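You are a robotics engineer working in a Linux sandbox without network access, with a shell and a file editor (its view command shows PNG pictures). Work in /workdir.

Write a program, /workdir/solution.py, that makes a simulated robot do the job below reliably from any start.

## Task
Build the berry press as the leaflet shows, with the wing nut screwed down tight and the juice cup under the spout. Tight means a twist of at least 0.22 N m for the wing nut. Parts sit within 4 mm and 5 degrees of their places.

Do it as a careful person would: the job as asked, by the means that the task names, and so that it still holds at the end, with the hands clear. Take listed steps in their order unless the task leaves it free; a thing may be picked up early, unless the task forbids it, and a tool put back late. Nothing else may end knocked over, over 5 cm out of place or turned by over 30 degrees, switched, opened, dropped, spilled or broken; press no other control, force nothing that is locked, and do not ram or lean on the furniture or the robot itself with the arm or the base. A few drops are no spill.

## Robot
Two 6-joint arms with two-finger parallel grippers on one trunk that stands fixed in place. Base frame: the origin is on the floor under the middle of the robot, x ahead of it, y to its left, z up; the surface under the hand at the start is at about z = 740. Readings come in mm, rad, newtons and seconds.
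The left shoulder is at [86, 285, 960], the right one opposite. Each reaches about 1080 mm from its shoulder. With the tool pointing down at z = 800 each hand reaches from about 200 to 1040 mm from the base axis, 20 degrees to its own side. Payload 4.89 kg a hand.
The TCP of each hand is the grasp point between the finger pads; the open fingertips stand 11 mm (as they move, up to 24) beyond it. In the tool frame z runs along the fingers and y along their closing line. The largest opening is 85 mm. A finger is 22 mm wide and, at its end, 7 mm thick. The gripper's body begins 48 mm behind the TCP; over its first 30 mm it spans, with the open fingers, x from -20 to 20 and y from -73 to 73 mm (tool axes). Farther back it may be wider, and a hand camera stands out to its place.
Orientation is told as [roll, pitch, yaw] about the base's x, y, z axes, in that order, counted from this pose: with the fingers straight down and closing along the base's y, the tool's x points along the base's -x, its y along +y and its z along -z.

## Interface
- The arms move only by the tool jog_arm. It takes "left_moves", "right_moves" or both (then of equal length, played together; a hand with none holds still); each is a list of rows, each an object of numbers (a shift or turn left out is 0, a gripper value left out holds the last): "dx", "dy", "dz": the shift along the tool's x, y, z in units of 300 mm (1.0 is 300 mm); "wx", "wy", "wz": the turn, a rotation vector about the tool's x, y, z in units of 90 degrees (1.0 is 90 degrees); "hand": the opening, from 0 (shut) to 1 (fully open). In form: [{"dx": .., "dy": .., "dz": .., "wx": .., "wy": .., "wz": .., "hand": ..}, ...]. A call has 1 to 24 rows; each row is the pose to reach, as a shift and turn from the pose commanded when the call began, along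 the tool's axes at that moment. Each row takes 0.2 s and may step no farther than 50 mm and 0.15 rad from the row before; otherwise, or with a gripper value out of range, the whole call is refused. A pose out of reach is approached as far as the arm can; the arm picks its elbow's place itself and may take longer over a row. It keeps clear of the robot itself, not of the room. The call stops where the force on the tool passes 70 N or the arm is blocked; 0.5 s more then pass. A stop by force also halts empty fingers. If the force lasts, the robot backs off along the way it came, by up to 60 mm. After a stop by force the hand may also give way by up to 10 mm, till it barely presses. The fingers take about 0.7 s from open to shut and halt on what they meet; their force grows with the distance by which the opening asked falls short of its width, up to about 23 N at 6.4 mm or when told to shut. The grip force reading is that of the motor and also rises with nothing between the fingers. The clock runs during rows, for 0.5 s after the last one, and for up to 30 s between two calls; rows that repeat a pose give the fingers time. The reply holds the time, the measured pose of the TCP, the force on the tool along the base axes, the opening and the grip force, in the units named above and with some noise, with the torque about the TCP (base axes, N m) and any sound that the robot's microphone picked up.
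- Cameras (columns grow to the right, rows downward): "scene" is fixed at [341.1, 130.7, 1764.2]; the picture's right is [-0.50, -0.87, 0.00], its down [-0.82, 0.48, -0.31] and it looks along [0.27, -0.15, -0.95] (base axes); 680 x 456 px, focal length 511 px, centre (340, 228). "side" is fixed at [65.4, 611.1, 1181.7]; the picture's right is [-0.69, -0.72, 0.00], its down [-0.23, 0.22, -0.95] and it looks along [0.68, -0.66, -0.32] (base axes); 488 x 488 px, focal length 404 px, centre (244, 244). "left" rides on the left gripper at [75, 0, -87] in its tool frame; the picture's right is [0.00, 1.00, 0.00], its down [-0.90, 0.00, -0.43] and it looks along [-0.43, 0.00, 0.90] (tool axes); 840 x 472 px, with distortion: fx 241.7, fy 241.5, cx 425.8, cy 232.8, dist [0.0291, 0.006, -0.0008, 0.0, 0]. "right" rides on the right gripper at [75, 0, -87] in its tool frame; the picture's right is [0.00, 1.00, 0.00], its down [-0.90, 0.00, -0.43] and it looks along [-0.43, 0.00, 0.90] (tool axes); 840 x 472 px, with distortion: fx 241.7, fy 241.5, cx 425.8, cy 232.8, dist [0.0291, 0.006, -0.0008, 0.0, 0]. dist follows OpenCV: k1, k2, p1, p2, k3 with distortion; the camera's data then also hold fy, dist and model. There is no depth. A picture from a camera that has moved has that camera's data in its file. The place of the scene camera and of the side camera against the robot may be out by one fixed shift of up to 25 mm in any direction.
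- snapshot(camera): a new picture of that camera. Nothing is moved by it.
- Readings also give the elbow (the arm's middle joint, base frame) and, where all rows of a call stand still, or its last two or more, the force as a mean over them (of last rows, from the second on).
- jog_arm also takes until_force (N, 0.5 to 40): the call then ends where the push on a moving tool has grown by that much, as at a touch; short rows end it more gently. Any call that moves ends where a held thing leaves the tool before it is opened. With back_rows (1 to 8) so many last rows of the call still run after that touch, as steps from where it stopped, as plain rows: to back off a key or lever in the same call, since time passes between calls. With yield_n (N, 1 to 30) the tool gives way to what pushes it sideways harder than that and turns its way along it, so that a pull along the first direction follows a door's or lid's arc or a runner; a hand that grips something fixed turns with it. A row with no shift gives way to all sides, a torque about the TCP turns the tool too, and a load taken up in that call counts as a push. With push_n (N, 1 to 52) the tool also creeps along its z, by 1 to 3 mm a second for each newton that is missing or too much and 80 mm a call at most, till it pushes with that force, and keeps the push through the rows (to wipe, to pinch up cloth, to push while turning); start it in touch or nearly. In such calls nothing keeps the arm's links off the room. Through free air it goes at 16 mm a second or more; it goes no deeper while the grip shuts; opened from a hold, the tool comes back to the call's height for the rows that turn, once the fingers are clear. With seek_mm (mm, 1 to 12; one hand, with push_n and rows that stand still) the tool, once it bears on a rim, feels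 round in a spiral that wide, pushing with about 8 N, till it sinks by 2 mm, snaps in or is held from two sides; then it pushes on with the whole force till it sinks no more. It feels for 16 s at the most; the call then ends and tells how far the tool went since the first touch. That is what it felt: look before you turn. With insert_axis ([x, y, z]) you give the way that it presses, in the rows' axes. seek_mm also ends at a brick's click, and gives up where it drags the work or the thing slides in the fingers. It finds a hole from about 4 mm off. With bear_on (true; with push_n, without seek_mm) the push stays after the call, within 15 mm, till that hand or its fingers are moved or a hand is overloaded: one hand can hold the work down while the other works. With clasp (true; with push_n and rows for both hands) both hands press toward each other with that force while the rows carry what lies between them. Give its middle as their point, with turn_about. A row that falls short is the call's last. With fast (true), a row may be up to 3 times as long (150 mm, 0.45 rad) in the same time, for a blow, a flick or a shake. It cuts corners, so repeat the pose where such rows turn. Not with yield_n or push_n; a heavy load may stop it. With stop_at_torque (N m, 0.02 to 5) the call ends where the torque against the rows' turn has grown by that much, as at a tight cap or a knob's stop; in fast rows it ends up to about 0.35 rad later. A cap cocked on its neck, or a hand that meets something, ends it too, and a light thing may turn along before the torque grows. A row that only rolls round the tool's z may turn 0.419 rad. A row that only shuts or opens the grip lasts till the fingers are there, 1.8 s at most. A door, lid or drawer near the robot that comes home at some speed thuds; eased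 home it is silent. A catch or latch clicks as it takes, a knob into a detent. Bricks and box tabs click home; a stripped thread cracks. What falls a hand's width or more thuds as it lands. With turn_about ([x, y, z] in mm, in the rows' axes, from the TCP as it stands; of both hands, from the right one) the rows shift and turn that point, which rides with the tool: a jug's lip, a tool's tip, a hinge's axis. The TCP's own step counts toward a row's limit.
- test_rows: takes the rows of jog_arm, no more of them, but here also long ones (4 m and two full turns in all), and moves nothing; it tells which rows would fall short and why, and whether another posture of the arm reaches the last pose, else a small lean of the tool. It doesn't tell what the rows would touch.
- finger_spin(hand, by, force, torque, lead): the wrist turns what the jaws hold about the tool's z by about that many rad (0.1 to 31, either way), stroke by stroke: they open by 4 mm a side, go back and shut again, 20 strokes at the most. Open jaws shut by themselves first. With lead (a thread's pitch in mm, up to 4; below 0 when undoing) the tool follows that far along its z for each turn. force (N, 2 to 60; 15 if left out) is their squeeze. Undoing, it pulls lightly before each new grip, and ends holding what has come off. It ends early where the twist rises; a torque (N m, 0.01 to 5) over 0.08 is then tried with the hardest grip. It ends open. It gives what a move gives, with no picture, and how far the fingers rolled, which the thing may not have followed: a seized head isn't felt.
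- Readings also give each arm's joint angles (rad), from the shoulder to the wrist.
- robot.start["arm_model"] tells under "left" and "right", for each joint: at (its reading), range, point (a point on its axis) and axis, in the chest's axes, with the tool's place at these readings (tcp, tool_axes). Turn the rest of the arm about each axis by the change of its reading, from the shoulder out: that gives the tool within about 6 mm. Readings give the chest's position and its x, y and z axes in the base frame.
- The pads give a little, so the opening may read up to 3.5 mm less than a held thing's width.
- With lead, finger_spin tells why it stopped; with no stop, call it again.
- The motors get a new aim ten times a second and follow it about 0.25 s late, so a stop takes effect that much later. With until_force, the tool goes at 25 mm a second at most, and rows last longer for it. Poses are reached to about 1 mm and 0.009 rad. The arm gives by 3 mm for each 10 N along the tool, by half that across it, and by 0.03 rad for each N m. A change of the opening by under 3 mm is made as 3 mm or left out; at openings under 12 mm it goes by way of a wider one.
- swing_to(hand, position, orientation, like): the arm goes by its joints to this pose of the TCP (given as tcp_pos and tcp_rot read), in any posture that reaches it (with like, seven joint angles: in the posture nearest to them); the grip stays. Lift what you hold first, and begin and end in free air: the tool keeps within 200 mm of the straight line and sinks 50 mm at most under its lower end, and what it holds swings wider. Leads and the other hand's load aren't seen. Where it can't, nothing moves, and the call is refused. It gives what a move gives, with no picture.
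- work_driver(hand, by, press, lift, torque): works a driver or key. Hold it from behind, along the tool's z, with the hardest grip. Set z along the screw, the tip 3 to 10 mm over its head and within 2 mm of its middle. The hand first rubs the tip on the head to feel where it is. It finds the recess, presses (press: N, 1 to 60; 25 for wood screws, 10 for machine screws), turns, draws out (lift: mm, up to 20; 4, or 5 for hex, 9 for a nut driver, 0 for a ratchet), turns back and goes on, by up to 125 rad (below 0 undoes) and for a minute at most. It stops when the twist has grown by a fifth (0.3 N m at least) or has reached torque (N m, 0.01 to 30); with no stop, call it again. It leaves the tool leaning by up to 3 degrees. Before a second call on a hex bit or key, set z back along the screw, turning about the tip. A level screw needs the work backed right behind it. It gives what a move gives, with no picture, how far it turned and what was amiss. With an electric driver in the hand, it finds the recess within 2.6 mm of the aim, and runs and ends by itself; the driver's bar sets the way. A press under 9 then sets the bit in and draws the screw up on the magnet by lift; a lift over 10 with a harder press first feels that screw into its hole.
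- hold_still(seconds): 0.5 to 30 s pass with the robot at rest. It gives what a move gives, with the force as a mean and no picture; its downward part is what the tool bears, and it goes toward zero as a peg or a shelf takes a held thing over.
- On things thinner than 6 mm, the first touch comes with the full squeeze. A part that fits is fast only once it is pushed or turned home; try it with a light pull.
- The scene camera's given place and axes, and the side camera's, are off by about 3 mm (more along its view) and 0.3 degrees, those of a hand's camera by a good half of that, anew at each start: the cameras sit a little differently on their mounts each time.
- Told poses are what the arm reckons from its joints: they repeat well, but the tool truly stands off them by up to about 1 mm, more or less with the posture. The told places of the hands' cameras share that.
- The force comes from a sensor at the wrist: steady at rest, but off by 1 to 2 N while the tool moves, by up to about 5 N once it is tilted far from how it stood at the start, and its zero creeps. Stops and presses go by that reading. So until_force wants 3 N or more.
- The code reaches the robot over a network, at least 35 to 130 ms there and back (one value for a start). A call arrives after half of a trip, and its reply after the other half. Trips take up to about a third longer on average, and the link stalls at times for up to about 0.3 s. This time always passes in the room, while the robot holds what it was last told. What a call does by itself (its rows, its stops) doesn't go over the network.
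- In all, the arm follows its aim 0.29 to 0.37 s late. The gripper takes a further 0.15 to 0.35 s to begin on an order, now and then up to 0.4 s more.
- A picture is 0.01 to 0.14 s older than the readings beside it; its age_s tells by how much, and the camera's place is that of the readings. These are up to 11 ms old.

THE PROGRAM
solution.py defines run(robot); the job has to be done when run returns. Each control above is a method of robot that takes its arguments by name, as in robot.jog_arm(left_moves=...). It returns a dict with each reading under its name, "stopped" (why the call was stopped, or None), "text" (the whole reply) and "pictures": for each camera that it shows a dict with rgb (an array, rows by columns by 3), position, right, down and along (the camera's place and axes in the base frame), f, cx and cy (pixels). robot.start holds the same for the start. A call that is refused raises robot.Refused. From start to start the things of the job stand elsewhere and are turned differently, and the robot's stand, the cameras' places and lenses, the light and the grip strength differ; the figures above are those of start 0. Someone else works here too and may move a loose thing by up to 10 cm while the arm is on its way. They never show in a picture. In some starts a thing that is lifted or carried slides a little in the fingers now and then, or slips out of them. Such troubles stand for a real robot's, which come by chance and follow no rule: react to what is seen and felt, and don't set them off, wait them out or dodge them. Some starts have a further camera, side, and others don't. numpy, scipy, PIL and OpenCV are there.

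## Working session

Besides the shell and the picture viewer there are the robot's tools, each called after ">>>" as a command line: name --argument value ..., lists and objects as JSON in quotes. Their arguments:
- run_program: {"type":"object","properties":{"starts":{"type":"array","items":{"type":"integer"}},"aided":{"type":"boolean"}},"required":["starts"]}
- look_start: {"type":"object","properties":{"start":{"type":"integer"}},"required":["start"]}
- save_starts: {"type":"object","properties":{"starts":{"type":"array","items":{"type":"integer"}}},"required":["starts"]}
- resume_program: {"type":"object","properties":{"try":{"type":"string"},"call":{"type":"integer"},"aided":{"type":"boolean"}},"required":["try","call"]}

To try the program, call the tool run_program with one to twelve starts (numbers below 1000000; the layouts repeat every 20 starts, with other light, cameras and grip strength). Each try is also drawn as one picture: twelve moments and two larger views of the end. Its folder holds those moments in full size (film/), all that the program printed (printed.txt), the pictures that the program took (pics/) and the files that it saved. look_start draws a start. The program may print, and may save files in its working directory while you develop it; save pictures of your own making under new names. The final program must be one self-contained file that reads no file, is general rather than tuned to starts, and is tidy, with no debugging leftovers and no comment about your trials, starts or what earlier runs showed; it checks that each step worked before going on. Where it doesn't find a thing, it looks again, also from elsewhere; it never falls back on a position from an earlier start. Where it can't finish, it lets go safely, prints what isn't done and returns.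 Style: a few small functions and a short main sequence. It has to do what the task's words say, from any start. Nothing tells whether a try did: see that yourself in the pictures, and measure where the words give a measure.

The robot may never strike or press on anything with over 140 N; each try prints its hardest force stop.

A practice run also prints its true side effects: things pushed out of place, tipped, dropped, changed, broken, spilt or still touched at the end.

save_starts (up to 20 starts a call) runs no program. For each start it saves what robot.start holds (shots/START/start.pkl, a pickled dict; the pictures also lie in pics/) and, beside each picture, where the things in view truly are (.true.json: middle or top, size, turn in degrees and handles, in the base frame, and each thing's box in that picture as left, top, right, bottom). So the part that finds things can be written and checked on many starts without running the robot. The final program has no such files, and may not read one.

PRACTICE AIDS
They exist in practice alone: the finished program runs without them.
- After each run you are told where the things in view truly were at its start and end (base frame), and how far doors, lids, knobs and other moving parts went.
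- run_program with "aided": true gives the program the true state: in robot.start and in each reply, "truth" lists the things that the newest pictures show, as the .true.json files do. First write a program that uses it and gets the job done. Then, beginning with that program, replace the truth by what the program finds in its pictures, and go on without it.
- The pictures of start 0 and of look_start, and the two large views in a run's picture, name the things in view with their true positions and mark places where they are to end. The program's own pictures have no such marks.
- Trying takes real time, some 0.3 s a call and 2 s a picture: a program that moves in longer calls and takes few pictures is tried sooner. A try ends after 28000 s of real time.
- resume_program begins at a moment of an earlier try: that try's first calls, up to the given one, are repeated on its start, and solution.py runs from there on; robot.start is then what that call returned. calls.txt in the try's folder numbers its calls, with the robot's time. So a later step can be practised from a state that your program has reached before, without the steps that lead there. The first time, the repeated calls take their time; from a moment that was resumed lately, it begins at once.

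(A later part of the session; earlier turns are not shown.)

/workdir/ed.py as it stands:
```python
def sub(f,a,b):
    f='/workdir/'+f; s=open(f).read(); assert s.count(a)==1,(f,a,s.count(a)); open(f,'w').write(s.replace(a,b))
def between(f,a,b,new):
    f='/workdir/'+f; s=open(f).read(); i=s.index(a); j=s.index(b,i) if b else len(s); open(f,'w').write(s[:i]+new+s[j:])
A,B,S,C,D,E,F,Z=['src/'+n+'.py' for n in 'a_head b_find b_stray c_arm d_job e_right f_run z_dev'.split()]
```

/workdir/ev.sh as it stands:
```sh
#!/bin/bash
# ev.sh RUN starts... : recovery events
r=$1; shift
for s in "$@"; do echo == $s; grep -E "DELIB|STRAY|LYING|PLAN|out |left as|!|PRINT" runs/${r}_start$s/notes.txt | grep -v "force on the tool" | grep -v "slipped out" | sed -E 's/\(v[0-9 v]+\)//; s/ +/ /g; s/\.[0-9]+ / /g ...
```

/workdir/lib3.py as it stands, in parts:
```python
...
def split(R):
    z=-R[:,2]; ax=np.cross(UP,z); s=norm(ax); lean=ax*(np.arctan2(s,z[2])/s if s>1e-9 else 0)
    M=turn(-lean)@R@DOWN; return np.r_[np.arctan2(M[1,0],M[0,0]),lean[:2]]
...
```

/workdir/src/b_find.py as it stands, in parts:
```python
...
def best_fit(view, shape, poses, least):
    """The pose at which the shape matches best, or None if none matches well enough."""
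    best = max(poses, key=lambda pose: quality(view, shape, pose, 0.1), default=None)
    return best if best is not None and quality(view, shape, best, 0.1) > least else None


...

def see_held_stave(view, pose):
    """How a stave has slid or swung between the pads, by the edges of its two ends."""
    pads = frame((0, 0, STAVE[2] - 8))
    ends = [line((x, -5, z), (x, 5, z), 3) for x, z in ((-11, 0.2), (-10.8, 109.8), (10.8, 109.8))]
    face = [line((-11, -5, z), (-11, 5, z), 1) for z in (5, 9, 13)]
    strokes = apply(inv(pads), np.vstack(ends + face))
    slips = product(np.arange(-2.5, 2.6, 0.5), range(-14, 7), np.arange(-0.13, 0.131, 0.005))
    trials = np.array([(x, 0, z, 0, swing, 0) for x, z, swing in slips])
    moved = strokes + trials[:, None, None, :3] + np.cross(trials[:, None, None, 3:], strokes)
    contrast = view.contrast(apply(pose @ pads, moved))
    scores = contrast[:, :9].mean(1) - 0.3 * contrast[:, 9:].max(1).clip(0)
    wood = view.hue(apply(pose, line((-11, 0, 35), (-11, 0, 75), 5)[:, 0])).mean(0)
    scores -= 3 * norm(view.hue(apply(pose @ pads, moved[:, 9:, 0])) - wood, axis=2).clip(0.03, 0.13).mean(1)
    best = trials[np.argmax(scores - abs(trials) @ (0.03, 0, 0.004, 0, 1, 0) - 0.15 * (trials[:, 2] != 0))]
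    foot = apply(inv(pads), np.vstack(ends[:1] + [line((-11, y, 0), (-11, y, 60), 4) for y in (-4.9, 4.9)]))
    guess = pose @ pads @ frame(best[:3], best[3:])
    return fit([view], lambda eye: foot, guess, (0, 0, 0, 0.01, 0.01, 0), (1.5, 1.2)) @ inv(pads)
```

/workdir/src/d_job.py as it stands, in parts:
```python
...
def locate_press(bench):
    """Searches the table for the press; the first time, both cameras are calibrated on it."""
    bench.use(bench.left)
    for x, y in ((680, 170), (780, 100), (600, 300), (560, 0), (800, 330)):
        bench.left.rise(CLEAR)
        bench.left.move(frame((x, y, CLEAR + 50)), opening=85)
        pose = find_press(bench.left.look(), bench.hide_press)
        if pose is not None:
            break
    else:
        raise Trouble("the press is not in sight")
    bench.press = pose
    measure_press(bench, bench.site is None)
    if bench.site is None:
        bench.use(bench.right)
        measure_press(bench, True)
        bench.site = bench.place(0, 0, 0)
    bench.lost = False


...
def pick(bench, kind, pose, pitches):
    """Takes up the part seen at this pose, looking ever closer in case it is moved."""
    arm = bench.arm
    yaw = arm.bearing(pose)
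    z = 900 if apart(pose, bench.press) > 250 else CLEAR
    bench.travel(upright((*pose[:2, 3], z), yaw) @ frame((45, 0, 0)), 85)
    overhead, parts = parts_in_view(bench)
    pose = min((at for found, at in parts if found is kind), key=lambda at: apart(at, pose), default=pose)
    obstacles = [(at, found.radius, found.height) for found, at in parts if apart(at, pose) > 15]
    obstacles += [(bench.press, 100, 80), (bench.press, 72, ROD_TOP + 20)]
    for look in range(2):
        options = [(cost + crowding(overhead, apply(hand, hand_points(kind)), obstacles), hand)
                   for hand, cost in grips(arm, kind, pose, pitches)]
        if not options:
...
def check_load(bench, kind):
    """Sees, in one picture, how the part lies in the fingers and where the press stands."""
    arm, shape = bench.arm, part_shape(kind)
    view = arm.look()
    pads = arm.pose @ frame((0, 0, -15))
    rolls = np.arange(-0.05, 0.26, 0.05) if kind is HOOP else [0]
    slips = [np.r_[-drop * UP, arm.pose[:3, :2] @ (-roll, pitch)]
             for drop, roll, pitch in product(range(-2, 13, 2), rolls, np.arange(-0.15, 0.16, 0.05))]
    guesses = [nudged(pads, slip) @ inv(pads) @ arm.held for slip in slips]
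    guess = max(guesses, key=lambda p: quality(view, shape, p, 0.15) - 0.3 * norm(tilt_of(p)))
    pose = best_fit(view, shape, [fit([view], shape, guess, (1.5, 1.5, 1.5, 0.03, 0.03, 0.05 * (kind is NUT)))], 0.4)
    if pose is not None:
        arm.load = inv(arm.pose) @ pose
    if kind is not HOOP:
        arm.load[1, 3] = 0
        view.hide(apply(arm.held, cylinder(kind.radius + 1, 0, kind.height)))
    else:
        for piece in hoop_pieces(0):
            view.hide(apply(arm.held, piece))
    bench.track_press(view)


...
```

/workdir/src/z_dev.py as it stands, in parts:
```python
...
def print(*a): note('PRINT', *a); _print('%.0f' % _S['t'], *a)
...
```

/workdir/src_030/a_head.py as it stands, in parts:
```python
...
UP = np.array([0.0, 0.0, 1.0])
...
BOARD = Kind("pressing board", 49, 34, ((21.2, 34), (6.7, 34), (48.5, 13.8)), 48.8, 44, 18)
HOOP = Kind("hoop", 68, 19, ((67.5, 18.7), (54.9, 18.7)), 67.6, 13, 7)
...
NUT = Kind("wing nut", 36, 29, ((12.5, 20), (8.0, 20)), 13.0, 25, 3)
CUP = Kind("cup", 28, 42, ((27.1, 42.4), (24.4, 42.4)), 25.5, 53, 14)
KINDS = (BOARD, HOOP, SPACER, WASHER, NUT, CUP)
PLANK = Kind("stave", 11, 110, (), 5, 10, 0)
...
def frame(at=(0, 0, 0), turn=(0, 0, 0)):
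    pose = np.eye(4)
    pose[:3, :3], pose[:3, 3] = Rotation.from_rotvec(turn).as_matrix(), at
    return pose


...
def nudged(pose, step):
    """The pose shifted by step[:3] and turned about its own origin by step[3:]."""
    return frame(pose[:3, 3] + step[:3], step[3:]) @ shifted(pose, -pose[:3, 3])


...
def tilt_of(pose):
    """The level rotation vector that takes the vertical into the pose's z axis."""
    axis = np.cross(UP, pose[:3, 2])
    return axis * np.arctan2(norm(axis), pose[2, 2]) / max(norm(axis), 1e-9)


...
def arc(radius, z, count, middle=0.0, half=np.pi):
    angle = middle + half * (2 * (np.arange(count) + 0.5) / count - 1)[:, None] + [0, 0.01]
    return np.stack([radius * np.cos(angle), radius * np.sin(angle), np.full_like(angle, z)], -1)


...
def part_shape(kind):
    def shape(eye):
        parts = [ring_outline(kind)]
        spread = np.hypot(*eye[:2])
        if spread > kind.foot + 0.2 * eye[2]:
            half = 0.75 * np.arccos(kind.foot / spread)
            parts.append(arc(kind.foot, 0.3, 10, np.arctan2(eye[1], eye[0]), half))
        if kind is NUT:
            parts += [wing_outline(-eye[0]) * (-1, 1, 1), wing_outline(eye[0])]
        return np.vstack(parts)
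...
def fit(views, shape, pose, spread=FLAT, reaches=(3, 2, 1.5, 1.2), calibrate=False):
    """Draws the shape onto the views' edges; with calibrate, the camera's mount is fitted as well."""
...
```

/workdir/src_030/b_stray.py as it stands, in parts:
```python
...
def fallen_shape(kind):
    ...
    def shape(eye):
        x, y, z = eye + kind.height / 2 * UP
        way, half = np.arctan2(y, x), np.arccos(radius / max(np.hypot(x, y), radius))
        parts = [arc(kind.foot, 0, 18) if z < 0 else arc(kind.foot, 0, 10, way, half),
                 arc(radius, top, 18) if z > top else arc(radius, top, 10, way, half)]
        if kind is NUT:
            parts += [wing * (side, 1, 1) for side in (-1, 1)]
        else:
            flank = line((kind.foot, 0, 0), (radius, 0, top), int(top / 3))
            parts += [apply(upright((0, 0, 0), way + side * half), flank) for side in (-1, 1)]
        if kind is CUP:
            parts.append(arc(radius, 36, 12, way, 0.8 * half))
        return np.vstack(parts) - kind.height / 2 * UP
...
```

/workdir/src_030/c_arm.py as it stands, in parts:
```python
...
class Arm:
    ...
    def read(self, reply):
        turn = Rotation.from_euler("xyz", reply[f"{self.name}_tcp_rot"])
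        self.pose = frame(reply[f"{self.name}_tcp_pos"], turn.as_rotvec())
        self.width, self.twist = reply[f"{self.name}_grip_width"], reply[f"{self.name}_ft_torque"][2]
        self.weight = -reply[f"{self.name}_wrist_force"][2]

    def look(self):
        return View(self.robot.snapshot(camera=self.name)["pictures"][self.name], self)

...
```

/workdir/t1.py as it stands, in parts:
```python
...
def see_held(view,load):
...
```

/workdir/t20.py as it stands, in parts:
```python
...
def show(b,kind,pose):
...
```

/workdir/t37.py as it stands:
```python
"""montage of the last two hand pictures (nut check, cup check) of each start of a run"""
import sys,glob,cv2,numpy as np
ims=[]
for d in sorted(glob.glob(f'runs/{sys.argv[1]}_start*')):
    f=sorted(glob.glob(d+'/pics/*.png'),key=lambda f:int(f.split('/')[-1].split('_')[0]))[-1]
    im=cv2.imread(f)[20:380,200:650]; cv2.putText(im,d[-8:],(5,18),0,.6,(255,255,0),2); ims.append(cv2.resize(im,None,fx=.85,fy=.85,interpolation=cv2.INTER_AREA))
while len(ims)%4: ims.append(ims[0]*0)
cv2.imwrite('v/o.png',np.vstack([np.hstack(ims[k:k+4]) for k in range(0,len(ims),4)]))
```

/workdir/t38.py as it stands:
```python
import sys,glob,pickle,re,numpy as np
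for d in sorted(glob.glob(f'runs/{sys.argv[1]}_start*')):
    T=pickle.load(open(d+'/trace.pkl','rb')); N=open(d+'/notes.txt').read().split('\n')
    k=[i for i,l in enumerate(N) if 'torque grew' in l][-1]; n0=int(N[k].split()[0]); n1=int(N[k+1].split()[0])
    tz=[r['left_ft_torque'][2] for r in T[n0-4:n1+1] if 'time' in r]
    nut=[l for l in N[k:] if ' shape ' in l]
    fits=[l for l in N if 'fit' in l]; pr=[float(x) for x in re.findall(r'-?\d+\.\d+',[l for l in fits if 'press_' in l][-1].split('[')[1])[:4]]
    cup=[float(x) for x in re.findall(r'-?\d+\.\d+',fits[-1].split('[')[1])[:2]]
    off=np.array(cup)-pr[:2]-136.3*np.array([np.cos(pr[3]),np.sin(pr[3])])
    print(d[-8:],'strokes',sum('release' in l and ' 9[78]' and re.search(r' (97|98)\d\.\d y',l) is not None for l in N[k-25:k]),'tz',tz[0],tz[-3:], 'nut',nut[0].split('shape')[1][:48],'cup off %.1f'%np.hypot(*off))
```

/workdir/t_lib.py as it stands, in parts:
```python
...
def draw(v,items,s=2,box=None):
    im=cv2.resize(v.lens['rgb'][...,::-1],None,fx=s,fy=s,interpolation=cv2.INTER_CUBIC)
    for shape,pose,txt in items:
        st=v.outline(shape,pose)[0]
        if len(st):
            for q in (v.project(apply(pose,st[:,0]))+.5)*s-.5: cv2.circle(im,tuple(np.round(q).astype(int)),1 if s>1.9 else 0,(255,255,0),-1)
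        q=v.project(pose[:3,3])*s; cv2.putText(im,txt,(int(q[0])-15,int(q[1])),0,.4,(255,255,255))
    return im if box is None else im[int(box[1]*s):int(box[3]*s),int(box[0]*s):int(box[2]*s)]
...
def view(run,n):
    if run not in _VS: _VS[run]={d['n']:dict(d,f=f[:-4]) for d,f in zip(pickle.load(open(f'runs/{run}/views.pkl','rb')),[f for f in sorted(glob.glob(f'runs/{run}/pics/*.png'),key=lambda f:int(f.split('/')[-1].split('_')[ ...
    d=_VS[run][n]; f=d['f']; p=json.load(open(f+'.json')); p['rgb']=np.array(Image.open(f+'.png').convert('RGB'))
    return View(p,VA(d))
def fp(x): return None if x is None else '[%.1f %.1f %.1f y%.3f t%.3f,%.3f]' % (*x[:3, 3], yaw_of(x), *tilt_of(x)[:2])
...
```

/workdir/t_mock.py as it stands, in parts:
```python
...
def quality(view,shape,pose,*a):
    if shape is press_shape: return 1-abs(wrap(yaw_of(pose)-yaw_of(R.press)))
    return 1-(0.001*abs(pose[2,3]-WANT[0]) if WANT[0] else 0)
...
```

>>> run_program --starts '[124,127,130,141]'

```text
start 124: the program ran to its end; ended at 1325 s after 701 calls; force stops 0; side effects: none; picture: runs/031_start124/film.png
truly, at the start (base frame, mm): press base middle [766.0, 57.0, 858.0], turned -89.0 degrees; stave middle [687.0, 408.0, 807.0], turned -90.0 degrees; stave middle [687.0, 362.0, 807.0], turned -90.0 degrees; stave middle [687.0, 317.0, 807.0], turned -90.0 degrees; stave middle [687.0, 272.0, 807.0], turned -90.0 degrees; stave middle [762.0, 408.0, 807.0], turned -90.0 degrees; stave middle [762.0, 362.0, 807.0], turned -90.0 degrees; stave middle [762.0, 317.0, 807.0], turned -90.0 degrees; stave middle [762.0, 272.0, 807.0], turned -90.0 degrees; stave middle [837.0, 408.0, 807.0], turned -90.0 degrees; stave middle [837.0, 362.0, 807.0], turned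 -90.0 degrees; stave middle [837.0, 317.0, 807.0], turned -90.0 degrees; stave middle [837.0, 272.0, 807.0], turned -90.0 degrees; hoop middle [834.0, -180.0, 761.0], turned -90.0 degrees; pressing board middle [639.0, -171.0, 769.0], turned 21.0 degrees; spacer block middle [877.0, -302.0, 766.0], turned -90.0 degrees
truly, at the end (base frame, mm): press base middle [766.0, 57.0, 858.0], turned -89.0 degrees; stave middle [794.0, 46.0, 857.0], turned -59.0 degrees; stave middle [710.0, 93.0, 857.0], turned -179.0 degrees; stave middle [813.0, 123.0, 857.0], turned -149.0 degrees; stave middle [765.0, 150.0, 857.0], turned -89.0 degrees; stave middle [739.0, 45.0, 857.0], turned -119.0 degrees; stave middle [815.0, 67.0, 857.0], turned -29.0 degrees; stave middle [717.0, 121.0, 857.0], turned -29.0 degrees; stave middle [793.0, 143.0, 857.0], turned -119.0 degrees; stave middle [767.0, 39.0, 857.0], turned -89.0 degrees; stave middle [718.0, 65.0, 857.0], turned -149.0 degrees; stave middle [822.0, 95.0, 857.0], turned -179.0 degrees; stave middle [737.0, 142.0, 857.0], turned -60.0 degrees; hoop middle [765.0, 95.0, 906.0], turned -69.0 degrees; pressing board middle [766.0, 93.0, 841.0], turned 22.0 degrees; spacer block middle [766.0, 94.0, 928.0], turned -71.0 degrees
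262 Trouble: the press is not seen where it was
473 Trouble: the press is not seen where it was
707 Trouble: the press is not seen where it was
946 Trouble: the press is not seen where it was
1058 Trouble: the press is not seen where it was
1061 Trouble: the press is not seen where it was
1066 Trouble: the press is not seen where it was
1066 Trouble: the press has been moved
1325 The press is built.
sim 1325.1 real 2638

start 127: the program ran to its end; ended at 1377 s after 744 calls; force stops 0; side effects: none; picture: runs/031_start127/film.png
truly, at the start (base frame, mm): press base middle [771.0, 73.0, 858.0], turned -94.0 degrees; stave middle [698.0, 406.0, 807.0], turned -90.0 degrees; stave middle [698.0, 361.0, 807.0], turned -90.0 degrees; stave middle [698.0, 316.0, 807.0], turned -90.0 degrees; stave middle [697.0, 271.0, 807.0], turned -90.0 degrees; stave middle [773.0, 406.0, 807.0], turned -90.0 degrees; stave middle [773.0, 361.0, 807.0], turned -90.0 degrees; stave middle [773.0, 316.0, 807.0], turned -90.0 degrees; stave middle [772.0, 271.0, 807.0], turned -90.0 degrees; stave middle [848.0, 406.0, 807.0], turned -90.0 degrees; stave middle [848.0, 361.0, 807.0], turned -90.0 degrees; stave middle [848.0, 316.0, 807.0], turned -90.0 degrees; stave middle [847.0, 271.0, 807.0], turned -90.0 degrees; hoop middle [963.0, -234.0, 757.0], turned -177.0 degrees; pressing board middle [697.0, -162.0, 769.0], turned -90.0 degrees; spacer block middle [715.0, -285.0, 766.0], turned 37.0 degrees
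truly, at the end (base frame, mm): press base middle [771.0, 73.0, 858.0], turned -94.0 degrees; stave middle [798.0, 61.0, 857.0], turned -64.0 degrees; stave middle [719.0, 114.0, 857.0], turned -4.0 degrees; stave middle [824.0, 135.0, 857.0], turned -154.0 degrees; stave middle [777.0, 166.0, 857.0], turned -94.0 degrees; stave middle [743.0, 64.0, 857.0], turned -124.0 degrees; stave middle [820.0, 79.0, 857.0], turned -34.0 degrees; stave middle [727.0, 141.0, 857.0], turned -34.0 degrees; stave middle [805.0, 157.0, 857.0], turned -124.0 degrees; stave middle [770.0, 54.0, 857.0], turned -94.0 degrees; stave middle [724.0, 85.0, 857.0], turned -154.0 degrees; stave middle [829.0, 106.0, 857.0], turned -4.0 degrees; stave middle [749.0, 160.0, 857.0], turned -64.0 degrees; hoop middle [775.0, 110.0, 906.0], turned -141.0 degrees; pressing board middle [775.0, 110.0, 841.0], turned -68.0 degrees; spacer block middle [775.0, 110.0, 900.0], turned 60.0 degrees
181 Trouble: the press is not seen where it was
404 Trouble: the press is not seen where it was
654 Trouble: the press is not seen where it was
885 Trouble: the press is not seen where it was
1242 Trouble: the press is not seen where it was
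1370 Trouble: the cup is no longer where it was seen
1377 The press is built.
sim 1377.2 real 2705

start 130: the program ran to its end; ended at 1258 s after 716 calls; force stops 0; side effects: none; picture: runs/031_start130/film.png
truly, at the start (base frame, mm): press base middle [606.0, 114.0, 858.0], turned -81.0 degrees; stave middle [547.0, 464.0, 807.0], turned -92.0 degrees; stave middle [546.0, 419.0, 807.0], turned -92.0 degrees; stave middle [544.0, 374.0, 807.0], turned -92.0 degrees; stave middle [543.0, 329.0, 807.0], turned -92.0 degrees; stave middle [622.0, 462.0, 807.0], turned -92.0 degrees; stave middle [621.0, 417.0, 807.0], turned -92.0 degrees; stave middle [619.0, 372.0, 807.0], turned -92.0 degrees; stave middle [618.0, 327.0, 807.0], turned -92.0 degrees; stave middle [697.0, 459.0, 807.0], turned -92.0 degrees; stave middle [696.0, 414.0, 807.0], turned -92.0 degrees; stave middle [694.0, 369.0, 807.0], turned -92.0 degrees; stave middle [693.0, 324.0, 807.0], turned -92.0 degrees; hoop middle [711.0, -123.0, 761.0], turned -173.0 degrees; pressing board middle [547.0, -112.0, 769.0], turned -90.0 degrees; spacer block middle [754.0, -248.0, 766.0], turned 141.0 degrees
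truly, at the end (base frame, mm): press base middle [606.0, 114.0, 858.0], turned -81.0 degrees; stave middle [635.0, 107.0, 857.0], turned -51.0 degrees; stave middle [545.0, 141.0, 857.0], turned -171.0 degrees; stave middle [643.0, 186.0, 857.0], turned -140.0 degrees; stave middle [591.0, 206.0, 857.0], turned -81.0 degrees; stave middle [580.0, 98.0, 857.0], turned -111.0 degrees; stave middle [651.0, 131.0, 857.0], turned -21.0 degrees; stave middle [547.0, 170.0, 857.0], turned -21.0 degrees; stave middle [619.0, 203.0, 857.0], turned -110.0 degrees; stave middle [609.0, 95.0, 857.0], turned -81.0 degrees; stave middle [557.0, 115.0, 857.0], turned -141.0 degrees; stave middle [655.0, 160.0, 857.0], turned -171.0 degrees; stave middle [564.0, 194.0, 857.0], turned -51.0 degrees; hoop middle [600.0, 152.0, 906.0], turned -156.0 degrees; pressing board middle [600.0, 151.0, 841.0], turned -73.0 degrees; spacer block middle [599.0, 151.0, 872.0], turned 174.0 degrees
144 Trouble: the press is not seen where it was
421 Trouble: the press is not seen where it was
674 Trouble: the press is not seen where it was
857 Trouble: the press is not seen where it was
1023 Trouble: the press is not seen where it was
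1026 Trouble: the press is not seen where it was
1030 Trouble: the press is not seen where it was
1030 Trouble: the press has been moved
1258 The press is built.
sim 1258.4 real 2563

start 141: the program ran to its end; ended at 1994 s after 1023 calls; force stops 0; side effects: none; picture: runs/031_start141/film.png
truly, at the start (base frame, mm): press base middle [845.0, 226.0, 858.0], turned -100.0 degrees; stave middle [737.0, 558.0, 807.0], turned -90.0 degrees; stave middle [737.0, 513.0, 807.0], turned -90.0 degrees; stave middle [737.0, 468.0, 807.0], turned -90.0 degrees; stave middle [737.0, 423.0, 807.0], turned -90.0 degrees; stave middle [812.0, 558.0, 807.0], turned -90.0 degrees; stave middle [812.0, 513.0, 807.0], turned -90.0 degrees; stave middle [812.0, 468.0, 807.0], turned -90.0 degrees; stave middle [812.0, 423.0, 807.0], turned -90.0 degrees; stave middle [887.0, 558.0, 807.0], turned -90.0 degrees; stave middle [887.0, 513.0, 807.0], turned -90.0 degrees; stave middle [887.0, 468.0, 807.0], turned -90.0 degrees; stave middle [887.0, 423.0, 807.0], turned -90.0 degrees; hoop middle [884.0, -30.0, 761.0], turned -90.0 degrees; pressing board middle [747.0, -12.0, 769.0], turned -90.0 degrees; spacer block middle [920.0, -242.0, 754.0], turned 144.0 degrees
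truly, at the end (base frame, mm): press base middle [844.0, 225.0, 858.0], turned -99.0 degrees; stave middle [870.0, 210.0, 857.0], turned -69.0 degrees; stave middle [794.0, 271.0, 857.0], turned -9.0 degrees; stave middle [901.0, 283.0, 857.0], turned -159.0 degrees; stave middle [858.0, 317.0, 857.0], turned -99.0 degrees; stave middle [814.0, 218.0, 857.0], turned -129.0 degrees; stave middle [893.0, 228.0, 857.0], turned -38.0 degrees; stave middle [806.0, 297.0, 857.0], turned -39.0 degrees; stave middle [884.0, 306.0, 857.0], turned -129.0 degrees; stave middle [841.0, 207.0, 857.0], turned -100.0 degrees; stave middle [798.0, 242.0, 857.0], turned -158.0 degrees; stave middle [905.0, 254.0, 857.0], turned -9.0 degrees; stave middle [829.0, 314.0, 857.0], turned -69.0 degrees; hoop middle [850.0, 262.0, 906.0], turned -56.0 degrees; pressing board middle [850.0, 262.0, 841.0], turned -70.0 degrees; spacer block middle [850.0, 263.0, 900.0], turned 144.0 degrees
206 Trouble: the press is not seen where it was
501 Trouble: the part slipped out of the fingers
677 Trouble: the fingers met something beside the fallen stave
749 Trouble: the fingers met something beside the fallen stave
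872 Trouble: the press is not seen where it was
1180 Trouble: the press is not seen where it was
1426 Trouble: the press is not seen where it was
1746 Trouble: the press is not seen where it was
1750 Trouble: the press is not seen where it was
1755 Trouble: the press is not seen where it was
1755 Trouble: the press has been moved
1994 The press is built.
sim 1994.4 real 3728
```

```bash
cd /workdir; ./ev.sh 031 124 127 141 | cut -c1-150; tail -n 42 runs/031_start127/notes.txt | cut -c1-190; python3 t38.py 031; python3 t37.py 031
```

```text
== 124
 137 243 DELIB step 6 press off by 21 [760 112 740 y-1 t0.000,0.000]
 147 262 PRINT Trouble: the press is not seen where it was
 251 451 DELIB step 11 press off by 13 [766 105 740 y-1 t0.000,0.000]
 263 472 PRINT Trouble: the press is not seen where it was
 368 669 DELIB step 15 press off by 31 [736 92 740 y-1 t0.000,0.000]
 386 706 PRINT Trouble: the press is not seen where it was
 489 906 DELIB step 18 press off by 35 [752 63 740 y-1 t0.000,0.000]
 509 946 PRINT Trouble: the press is not seen where it was
 562 1049 DELIB step 19 press off by 20 [786 89 740 y-1 t0.000,0.000]
 565 1057 PRINT Trouble: the press is not seen where it was
 567 1061 PRINT Trouble: the press is not seen where it was
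 569 1065 PRINT Trouble: the press is not seen where it was
 569 1065 PRINT Trouble: the press has been moved
 660 1255 ! left [765.3, 93.4, 980.8] F [-0.8, 0.2, 0.8] w 24 stopped in row 6 (left hand): the torque grew by the amount asked; the
 701 1325 PRINT The press is built.
== 127
 92 166 DELIB step 3 press off by 33 [790 136 740 y-1 t0.000,0.000]
 101 180 PRINT Trouble: the press is not seen where it was
 219 386 DELIB step 9 press off by 26 [760 130 740 y-1 t0.000,0.000]
 229 404 PRINT Trouble: the press is not seen where it was
 346 617 DELIB step 14 press off by 38 [813 112 740 y-1 t0.000,0.000]
 364 653 PRINT Trouble: the press is not seen where it was
 468 849 DELIB step 17 press off by 37 [747 85 740 y-1 t0.000,0.000]
 486 885 PRINT Trouble: the press is not seen where it was
 643 1197 ! left [773.1, 109.5, 980.6] F [1.5, 0.7, 0.4] w 24 stopped in row 6 (left hand): the torque grew by the amount asked; the
 653 1208 DELIB step 20 press off by 20 [758 96 740 y-1 t0.000,0.000]
 670 1241 PRINT Trouble: the press is not seen where it was
 741 1370 PRINT Trouble: the cup is no longer where it was seen
 744 1377 PRINT The press is built.
== 141
 106 188 DELIB step 4 press off by 13 [865 264 740 y-1 t0.000,0.000]
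 116 205 PRINT Trouble: the press is not seen where it was
 270 485 DELIB step 12 press off by 33 [876 240 740 y-1 t0.000,0.000]
 278 501 ! left [783.8, 219.6, 959.3] F [0.8, 1.4, 0.6] w 0 heard: thud / stopped in row 19 (left hand): the held thing left the tool; the comma
 305 536 STRAY <833 514 782 az2 el0 roll-173> 0 
 305 536 PLAN left w 22 c2 [826 521 795 y-0 t-0.437,-0.460] -> <786 120 795 az0 el90 roll0> [786 106 804 y-1 t0.942,-0.000]
 312 573 out [0.0, 0.0, 4.0]
 320 593 ! left [786.6, 66.1, 838.2] F [0.2, 0.6, 0.1] w 37 heard: thud
 320 593 left as <786 120 744 az2 el89 roll-31>
 348 634 STRAY <799 242 856 az3 el87 roll24> 0 
 348 634 PLAN right w 22 c14 [784 237 923 y0 t0.210,-0.522] -> <786 120 795 az0 el90 roll0> [775 113 862 y0 t0.262,-0.453]
 357 677 PRINT Trouble: the fingers met something beside the fallen stave
 382 713 STRAY <793 271 856 az-0 el89 roll172> 0 
 382 713 PLAN left w 22 c0 [794 271 917 y-0 t0.000,0.012] -> <786 120 795 az0 el90 roll0> [786 120 856 y-0 t0.000,0.000]
 388 748 PRINT Trouble: the fingers met something beside the fallen stave
 413 780 STRAY <799 79 752 az-1 el7 roll0> 0 
 413 780 PLAN right w 22 c12 [815 40 778 y-1 t0.367,0.143] -> <786 120 795 az0 el90 roll0> [768 110 839 y0 t0.524,-0.907]
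 423 824 out [0.0, 0.0, 4.0]
 433 847 left as <786 120 740 az-3 el89 roll24>
 445 872 PRINT Trouble: the press is not seen where it was
 495 950 STRAY <786 120 794 az1 el89 roll103> 0 
 495 950 PLAN right w 22 c0 [785 120 839 y0 t0.046,-0.094] -> <760 143 795 az0 el90 roll0> [759 142 839 y0 t0.052,-0.091]
 503 990 out [-0.11, 0.08, 30.0]
 512 1008 left as <760 142 738 az0 el89 roll-169>
 555 1094 DELIB step 14 press off by 36 [883 277 740 y-1 t0.000,0.000]
 596 1179 PRINT Trouble: the press is not seen where it was
 696 1381 DELIB step 16 press off by 16 [842 277 740 y-1 t0.000,0.000]
 716 1426 PRINT Trouble: the press is not seen where it was
 896 1746 DELIB step 19 press off by 39 [885 282 740 y-1 t0.000,0.000]
 897 1746 PRINT Trouble: the press is not seen where it was
 899 1749 PRINT Trouble: the press is not seen where it was
 901 1754 PRINT Trouble: the press is not seen where it was
 901 1754 PRINT Trouble: the press has been moved
 986 1929 ! left [850.9, 261.4, 979.8] F [-1.3, 1.2, -0.7] w 24 stopped in row 10 (left hand): the torque grew by the amount asked; th
1023 1994 PRINT The press is built.
 634 1178.9   release [774.1 110.7 979.9 y-1.983 t0.007,-0.005]
 639 1189.8   release [774.2 110.6 979.8 y-1.979 t0.006,-0.003]
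 643 1197.1   ! left [773.1, 109.5, 980.6] F [1.5, 0.7, 0.4] w 24.8 stopped in row 6 (left hand): the torque grew by the amount asked; the
 651 1206.9   release [773.3 109.9 980.5 y0.181 t0.001,0.004]
 653 1208.6   fit v653 press_ 0.94 OK [774.5 108.3 740.0 y-1.640 t0.000,0.000]
 653 1208.6   fit v653 shape 0.63 OK [774.6 108.9 953.3 y0.198 t-0.010,0.011]
 653 1208.6 ======== True
 653 1208.6 DELIB step 20 press off by 20 [758.9 96.5 740.0 y-1.444 t0.000,0.000]
 653 1208.6 > achieve   
 656 1215.3   parts v656 cup[617.6 -351.8 745.6 y0.000 t0.338,-0.005] 0.91
 660 1221.9   parts v660 cup[617.7 -351.8 747.1 y0.000 t0.347,0.001] 0.97
 662 1226.8   again (v660 v662) [617.9 -352.1 747.9 y0.000 t0.343,0.001] 0.94 
 665 1230.9   again (v665) [618.4 -352.5 747.5 y0.000 t0.317,0.010] 0.89 
 666 1233.4   take [615.1 -365.1 781.7 y0.146 t0.406,-0.282] w 52.8 load [-7.3 0.2 -35.6 y-0.268 t0.001,0.285]
 670 1241.5   fit v670 shape 0.94 OK [782.8 -79.3 870.8 y1.040 t-0.008,0.002]
 670 1241.5   fit v670 press_ 0.06 NO [758.7 97.1 740.0 y-1.454 t0.000,0.000]
 670 1241.5   PRINT Trouble: the press is not seen where it was
 675 1255.4   ! right [615.3, -364.8, 781.7] F [0.2, 0.5, -0.6] w 52.8 stopped in row 11 (right hand): the force on the tool changed by as mu
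 676 1256.7   release [615.3 -364.8 781.7 y0.145 t0.408,-0.283]
 694 1287.2   mounts [0.2 0.0 -1.6 y-0.004 t0.004,0.002] [-3.1 1.1 3.3 y0.004 t-0.003,0.001] [774.5 108.5 740.0 y-1.641 t0.000,0.000]
 698 1294.0   fit v698 press_ 0.90 OK [774.7 109.4 740.0 y-1.641 t0.000,0.000]
 698 1294.0   fit v698 shape 0.43 NO [755.9 -31.3 745.0 y-1.618 t0.000,0.000]
 703 1304.5   parts v703 cup[617.4 -352.2 745.7 y0.000 t0.329,-0.002] 0.91
 707 1311.0   parts v707 cup[617.6 -351.9 747.0 y-0.000 t0.340,0.004] 0.96
 709 1315.9   again (v707 v709) [617.9 -352.2 747.1 y-0.000 t0.338,-0.003] 0.95 
 712 1320.1   again (v712) [618.2 -353.2 747.6 y0.000 t0.314,-0.013] 0.87 
 713 1322.5   take [614.7 -363.7 781.6 y-0.339 t0.261,-0.279] w 52.1 load [-7.0 0.1 -35.8 y0.271 t-0.004,0.281]
 717 1330.7   fit v717 shape 0.71 OK [763.7 -64.6 869.8 y1.361 t0.056,-0.033]
 717 1330.7   fit v717 press_ 0.86 OK [775.7 107.9 740.0 y-1.650 t0.000,0.000]
 717 1330.7   load [-4.4 0.0 -36.8 y0.267 t-0.009,0.210] [763.3 -64.4 869.8 y1.361 t0.056,-0.033] 
 723 1340.9   ! right [764.2, -31.3, 782.2] F [0.5, 0.4, -0.7] w 52.1 stopped in row 5 (right hand): the force on the tool changed by as muc
 724 1342.2   release [764.2 -31.3 782.2 y1.093 t0.186,-0.088]
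 727 1345.7   fit v727 press_ 0.80 OK [775.4 108.1 740.0 y-1.649 t0.000,0.000]
 727 1345.7   fit v727 shape 0.94 OK [765.3 -31.5 745.0 y-1.636 t0.000,0.000]
 731 1352.1   parts v731 cup[769.8 -30.1 740.0 y-0.000 t0.000,0.000] 0.81
 736 1360.5   parts v736 cup[768.5 -33.5 740.0 y-0.001 t0.000,0.000] 0.85 spac[997.9 6.4 758.5 y-0.063 t0.166,-0.302] 0.83
 738 1365.4   again (v736 v738) [768.9 -32.5 740.0 y-0.000 t0.000,0.000] 0.57 
 741 1370.4   PRINT Trouble: the cup is no longer where it was seen
 742 1370.4   fit v742 press_ 0.50 OK [773.4 107.7 740.0 y-1.628 t0.000,0.000]
 742 1370.4   fit v742 shape 0.81 OK [766.4 -30.8 745.0 y-1.643 t0.000,0.000]
 742 1370.4 ======== True
 744 1377.2 PRINT The press is built.
start124 strokes 12 tz -0.04 [0.31, -0.02, -0.05] nut  0.54 OK [767.1 92.9 953.7 y0.183 t-0.011,0.009] cup off 1.2
start127 strokes 13 tz 0.0 [0.33, 0.0, -0.01] nut  0.63 OK [774.6 108.9 953.3 y0.198 t-0.010,0.011 cup off 2.5
start130 strokes 12 tz 0.0 [0.41, -0.01, -0.01] nut  0.61 OK [600.1 150.3 954.9 y0.339 t0.011,-0.025 cup off 0.8
start141 strokes 12 tz -0.01 [0.33, 0.0, -0.01] nut  0.57 OK [850.1 263.4 951.4 y-0.622 t0.002,-0.01 cup off 0.9
```

View /workdir/v/o.png

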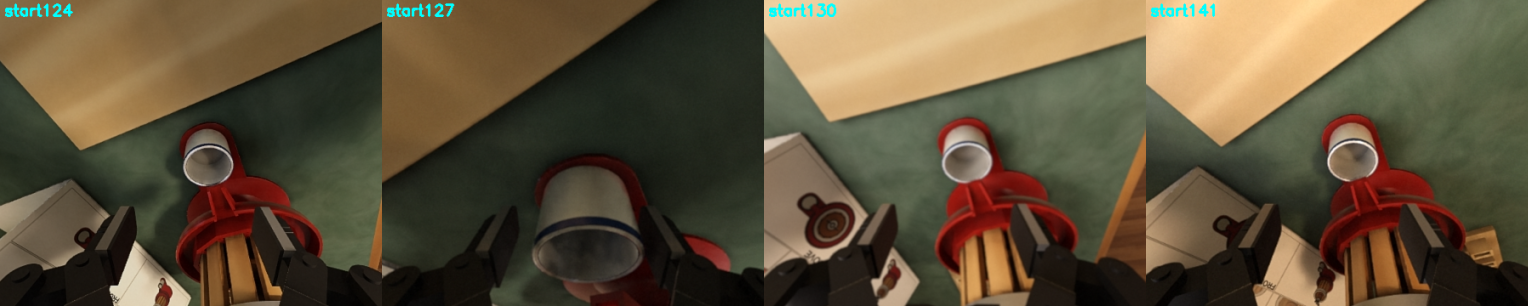

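```bash
cd /workdir; cat > t44.py <<'EOF'
exec(open('t_lib.py').read())
run='031_start127'; sh=part_shape(CUP); ims=[]
for n,at,t in ((670,(782.8,-79.3,870.8),(-0.008,0.002)),(717,(763.7,-64.6,869.8),(0.056,-0.033))):
    v=view(run,n); p=frame(at,(*t,0)); 
    p2=fit([v],sh,p,(6,6,6,.15,.15,0),(5,4,3,2,1.5,1.2)); print(fp(inv(v.tool)@p),quality(v,sh,p),fp(inv(v.tool)@p2),quality(v,sh,p2),v.arm.width,fp(v.arm.load))
    ims.append(draw(v,[(sh,p,'')],3,(300,130,560,380)))
cv2.imwrite('v/o.png',np.hstack(ims))
EOF
python3 t44.py; cat x_fall.py | head -40; grep -n "mounts" runs/031_start127/notes.txt | tail -n 1; grep -h "load \[" runs/0{29,30}_start*/notes.txt -B2 | grep -A2 "fit.*shape" | awk '/shape/{q=$6} /load/{print q, $0}' | awk '$NF ~ /t/ {print}' | sort | head -14 | cut -c1-150
```

```text
[-7.7 -1.2 -34.8 y-1.309 t-0.000,0.292] 0.8892524556738532 [-7.7 -1.4 -34.7 y-1.309 t-0.002,0.292] 0.8895045975197259 52.8 [-7.3 0.2 -35.6 y-0.268 t0.001,0.285]
[-4.5 -0.4 -36.9 y-1.106 t-0.009,0.210] 0.7550126988737631 [-4.9 -1.9 -35.9 y-1.104 t-0.018,0.206] 0.7998192143775636 52.1 [-7.0 0.1 -35.8 y0.271 t-0.004,0.281]

_D = {'k': None}
def _dropper(robot):
    jog = robot.jog_arm
    def call(**kw):
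        key = 'left_moves' if 'left_moves' in kw else 'right_moves'
        if _D['k'] is not None:
            rows = kw[key]
            if _D['k'] < len(rows) - 1:
                k = _D['k']; _D['k'] = None
                kw[key] = rows[:k] + [dict(r, hand=_D['open']) for r in rows[k:k + 4]]
                r = jog(**kw); r['stopped'] = 'the held thing left the tool'
                note('DELIBERATE DROP', r[key[:-5] + 'tcp_pos'])
                return r
            _D['k'] -= len(rows)
        return jog(**kw)
    robot.jog_arm = call
_cr, _ca = carry_round, carry
def carry_round(bench, goal, yaw, radius):
    if _D.pop('want', None):
        _D.update(k=int(_D['rng'].integers(5, 15 + 2 * (12 - bench.unset))), open=22 / 85)
    try: _cr(bench, goal, yaw, radius)
    finally:
        if _D['k'] is not None: _D.update(k=None, want=True)
def carry(bench, kind, at, yaw):
    if not _D.pop('want', None): return _ca(bench, kind, at, yaw)
    arm, rng = bench.arm, _D['rng']
    spot = arm.held[:3, 3] + (bench.place(rng.uniform(-80, 60), -230, 0) - arm.held[:3, 3]) * rng.uniform(0.2, 1)
    turn = arm.bearing(arm.pose) + rng.choice([-1, 1]) * rng.uniform(0.9, 1.7)
    arm.move(shifted(arm.pose, 40 * UP))
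    arm.move(upright((*spot[:2], 850), turn) @ frame(turn=(0, 0.95, 0)))
    arm.move(upright((*spot[:2], 797), turn) @ frame(turn=(0, 0.95, 0)))
    note('DELIBERATE DROP', _f(arm.held)); arm.release(85); arm.back_off()
    raise Trouble('dropped')
def _run(robot):
    _dropper(robot)
    bench = Bench(robot)
    survey_press(bench)
    _D['rng'] = np.random.default_rng(int(bench.press[0, 3] * 100))
    achieve(bench, stack, stacked, BOARD, FLOOR)
308: 694 1287.2   mounts [0.2 0.0 -1.6 y-0.004 t0.004,0.002] [-3.1 1.1 3.3 y0.004 t-0.003,0.001] [774.5 108.5 740.0 y-1.641 t0.000,0.000]
0.17  389  698.8   load [-0.6 0.0 -27.8 y-0.003 t-0.004,0.003] [597.6 90.0 1006.7 y0.749 t-0.001,-0.001] 
0.35  408  751.2   load [-2.0 0.0 -28.3 y0.001 t0.001,0.143] [766.6 94.8 1005.8 y0.633 t-0.000,-0.006] 
0.38  263  460.0   load [-2.6 60.9 -33.6 y0.002 t-0.003,0.140] [776.8 109.0 1005.3 y0.640 t-0.001,0.002] 
0.38  491  925.1   load [-0.1 0.0 -27.7 y3.142 t0.002,0.003] [711.3 114.5 1006.6 y-2.452 t-0.001,0.001] 
0.40  420  770.9   load [-4.6 0.0 -27.6 y-0.014 t-0.015,0.431] [827.1 182.7 1007.3 y0.651 t-0.019,-0.002] 
0.40  505  949.6   load [0.8 0.0 -27.6 y-3.118 t-0.002,0.001] [853.9 264.4 1005.1 y2.971 t-0.011,-0.001] 
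0.42  261  431.7   load [-3.2 58.6 -36.1 y-0.535 t-0.104,0.192] [673.0 216.9 1002.8 y0.276 t-0.111,-0.037] 
0.43  384  669.4   load [-0.5 0.0 -26.2 y-0.020 t-0.013,-0.000] [647.1 164.7 1008.6 y0.764 t-0.017,-0.013] 
0.44  444  803.0   load [-1.0 0.0 -29.2 y0.010 t0.002,0.141] [770.1 114.5 1005.4 y0.653 t0.005,0.001] 
0.46  286  498.1   load [-8.5 59.7 -32.8 y-0.023 t-0.030,0.481] [814.0 193.2 1004.9 y0.662 t-0.063,0.022] 
0.46  402  720.1   load [-0.2 0.0 -27.9 y0.007 t-0.012,0.021] [639.3 90.8 1005.5 y0.724 t-0.013,0.010] 
0.46  420  761.0   load [-1.5 0.0 -25.5 y-0.002 t-0.003,0.169] [769.0 114.0 1005.7 y0.647 t-0.018,0.016] 
0.47  415  736.2   load [-1.3 0.0 -28.0 y3.129 t-0.003,0.145] [766.4 93.9 1006.2 y-2.529 t-0.007,0.000] 
0.47  426  752.2   load [-6.1 0.0 -27.8 y0.004 t0.001,0.484] [792.2 174.1 1006.6 y0.683 t-0.046,0.052] 
```

View /workdir/v/o.png

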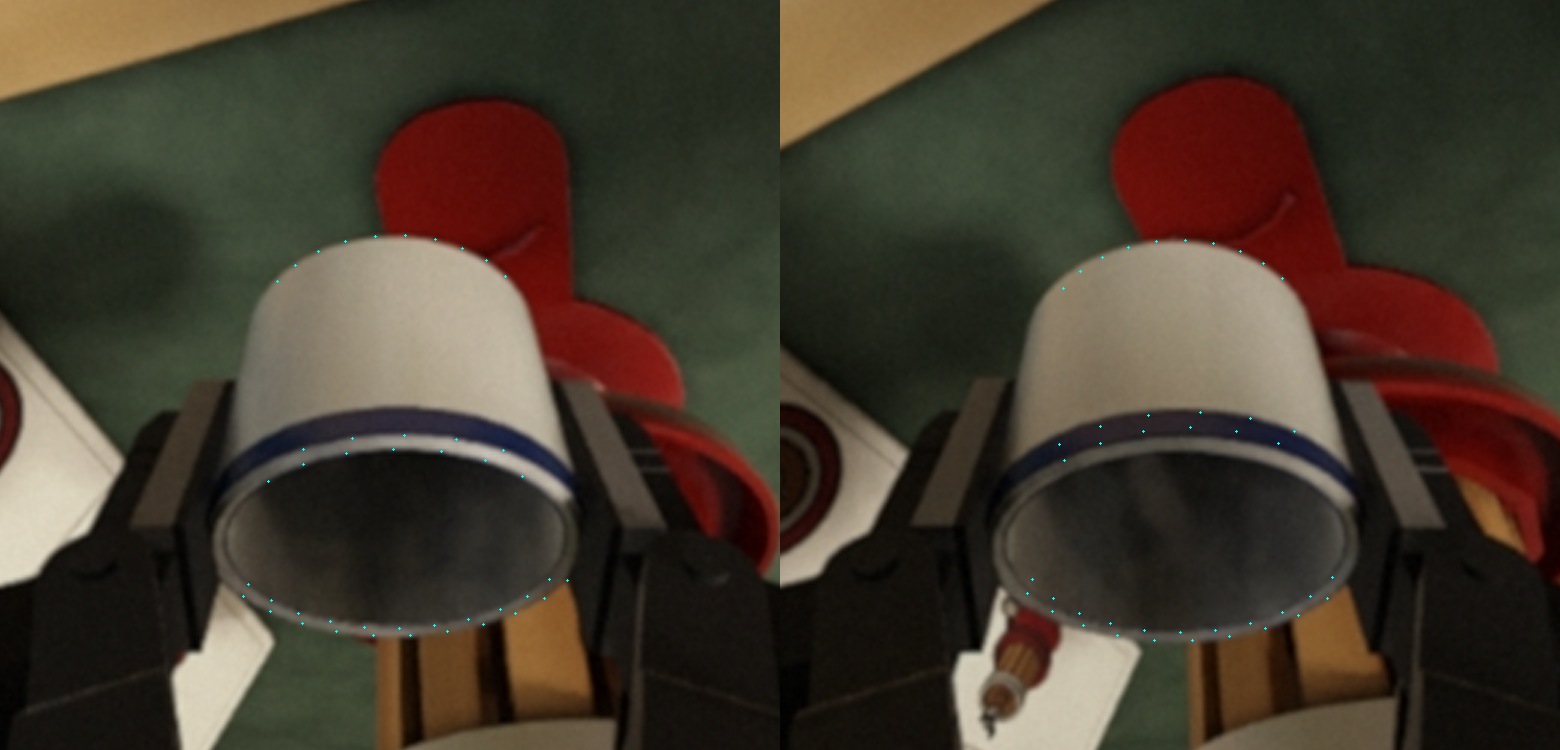

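```bash
cd /workdir; cat > e1.py <<'EOF'
from ed import *
sub(A,'''            parts.append(arc(kind.foot, 0.3, 10, np.arctan2(eye[1], eye[0]), half))
''','''            rings = [(kind.foot, 0.3)] + [CUP_BAND] * (kind is CUP)
            parts += [arc(*ring, 10, np.arctan2(eye[1], eye[0]), half) for ring in rings]
''')
sub(A,'''KINDS = (BOARD''','''CUP_BAND = (27.1, 36)  # the lower edge of its coloured band
KINDS = (BOARD''')
sub(S,'parts.append(arc(radius, 36, 12, way, 0.8 * half))','parts.append(arc(*CUP_BAND, 12, way, 0.8 * half))')
between(D,'''    arm, shape = bench.arm, part_shape(kind)
    view = arm.look()''','''    if pose is not None:
        arm.load = inv''','''    arm = bench.arm
    view = arm.look()
    pose = see_held(view, kind, arm.held)
''')
sub(B,'def see_held_stave(view, pose):','''def see_held(view, kind, pose):
    """How a round part has slid or swung between the pads; None if that does not show."""
    shape, pads = part_shape(kind), view.tool @ frame((0, 0, -15))
    rolls = np.arange(-0.05, 0.26, 0.05) if kind is HOOP else [0]
    slips = [np.r_[-drop * UP, view.tool[:3, :2] @ (-roll, pitch)]
             for drop, roll, pitch in product(range(-2, 13, 2), rolls, np.arange(-0.15, 0.16, 0.05))]

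    def merit(guess):
        return quality(view, shape, guess, 0.15) - 0.3 * norm(tilt_of(guess))

    guesses = sorted((nudged(pads, slip) @ inv(pads) @ pose for slip in slips), key=merit)[-3:] + [pose]
    poses = [fit([view], shape, guess, (1.5, 1.5, 1.5, 0.03, 0.03, 0.05 * (kind is NUT))) for guess in guesses]
    return best_fit(view, shape, [max(poses, key=merit)], 0.4)


def see_held_stave(view, pose):''')
EOF
cp -r src src_031; python3 e1.py; grep -n -A18 'def check_load' src/d_job.py
cat > t45.py <<'EOF'
exec(open('t_lib.py').read()); import re
PT=r'\[([-0-9. ]+) y([-0-9.]+) t([-0-9.]+),([-0-9.]+)\]'
rows=[]
for run in sorted(glob.glob('runs/029_start*')+glob.glob('runs/03[01]_start*')):
    run=run[5:]; N=open(f'runs/{run}/notes.txt').read().split('\n'); cur=None
    for i,l in enumerate(N):
        if '> achieve' in l: cur=' '.join(l.split('achieve')[1].split()[:-1])
        if l.split()[2:3]==['load']:
            kind=([k for k in KINDS if k.name==cur]+[CUP])[0]; n=int(l.split()[0]); v=view(run,n)
            m=re.findall(PT,l)[1]; old=frame(list(map(float,m[0].split())),(float(m[2]),float(m[3]),0)); q0=float(N[i-2].split()[5])
            pre=v.tool@v.arm.load; p=see_held(v,kind,pre); q=0 if p is None else quality(v,part_shape(kind),p,.1)
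            if p is None: p=pre
            ld=inv(v.tool)@p
            if kind is not HOOP: ld[1,3]=0
            p=v.tool@ld
            rows.append((kind.name,run,n,q0,round(q,2),round(norm((p-old)[:3,3]),1),round(norm((p-pre)[:3,3]),1),round(norm((old-pre)[:3,3]),1),round(norm(tilt_of(p)),3),round(norm(tilt_of(old)),3)))
for k in KINDS:
    r=[x for x in rows if x[0]==k.name]; print(k.name,len(r),'q old %.2f new %.2f'%(np.mean([x[3] for x in r]),np.mean([x[4] for x in r])),'move new %.2f old %.2f'%(np.mean([x[6] for x in r]),np.mean([x[7] for x in r])))
    for x in r:
        if x[5]>1.0: print('   ',*x[1:])
EOF
python3 t45.py
```

```text
292:def check_load(bench, kind):
293-    """Sees, in one picture, how the part lies in the fingers and where the press stands."""
294-    arm = bench.arm
295-    view = arm.look()
296-    pose = see_held(view, kind, arm.held)
297-    if pose is not None:
298-        arm.load = inv(arm.pose) @ pose
299-    if kind is not HOOP:
300-        arm.load[1, 3] = 0
301-        view.hide(apply(arm.held, cylinder(kind.radius + 1, 0, kind.height)))
302-    else:
303-        for piece in hoop_pieces(0):
304-            view.hide(apply(arm.held, piece))
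305-    bench.track_press(view)
306-
307-
308-def feed(arm, at, yaw, rim, end):
309-    """Lowers the load past a rim to the end height; where it lands on the rim, tries a little aside."""
310-    rings = [(0, 0)] + [(r, a) for r, count in ((1.4, 6), (2.8, 10)) for a in np.arange(count) * 2 * np.pi / count]
pressing board 28 q old 0.75 new 0.76 move new 1.04 old 1.07
    030_start137 50 0.67 0.69 1.6 0.5 1.5 0.014 0.057
    030_start146 51 0.7 0.75 1.8 2.4 0.7 0.015 0.004
    030_start152 50 0.74 0.81 2.4 1.0 3.0 0.011 0.094
hoop 26 q old 0.62 new 0.63 move new 1.31 old 1.66
    029_start131 261 0.42 0.61 4.6 1.0 4.4 0.019 0.117
    029_start135 288 0.61 0.63 2.1 0.7 1.7 0.009 0.006
    030_start140 273 0.54 0.66 5.5 1.4 4.5 0.006 0.093
    031_start124 338 0.59 0.68 1.7 1.9 2.1 0.026 0.028
    031_start127 339 0.43 0.68 2.0 1.9 1.4 0.011 0.067
    031_start130 345 0.7 0.73 1.1 0.5 1.5 0.013 0.006
spacer 78 q old 0.69 new 0.70 move new 1.05 old 1.09
    029_start126 375 0.73 0.78 1.2 0.6 1.6 0.013 0.025
    029_start130 301 0.71 0.71 1.4 0.8 1.7 0.018 0.037
    029_start132 572 0.69 0.78 1.2 2.3 1.1 0.016 0.032
    030_start146 324 0.74 0.76 1.3 1.2 2.4 0.01 0.035
    030_start146 349 0.75 0.79 1.1 1.4 2.4 0.012 0.045
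    031_start130 370 0.69 0.7 1.2 0.5 1.4 0.016 0.045
washer 26 q old 0.60 new 0.61 move new 1.15 old 1.17
    030_start139 384 0.59 0.66 2.0 1.4 1.0 0.021 0.016
    030_start141 479 0.61 0.63 2.1 2.0 1.0 0.057 0.099
wing nut 26 q old 0.48 new 0.48 move new 1.03 old 0.95
    030_start136 384 0.43 0.51 2.4 0.7 2.0 0.029 0.021
    030_start137 426 0.47 0.63 1.2 1.0 1.3 0.04 0.069
    030_start138 397 0.52 0.56 1.1 0.9 0.4 0.01 0.021
    031_start127 557 0.4 0.43 1.7 1.7 0.0 0.027 0.004
cup 27 q old 0.89 new 0.78 move new 1.52 old 1.69
    029_start124 514 0.78 0.79 1.5 1.1 1.7 0.01 0.06
    030_start142 549 0.77 0.74 1.1 1.6 2.6 0.008 0.05
    030_start146 505 0.82 0.79 1.5 1.2 2.4 0.005 0.059
    031_start124 687 0.77 0.77 1.2 1.1 1.8 0.01 0.048
    031_start127 717 0.71 0.69 3.4 1.6 2.8 0.036 0.065
```

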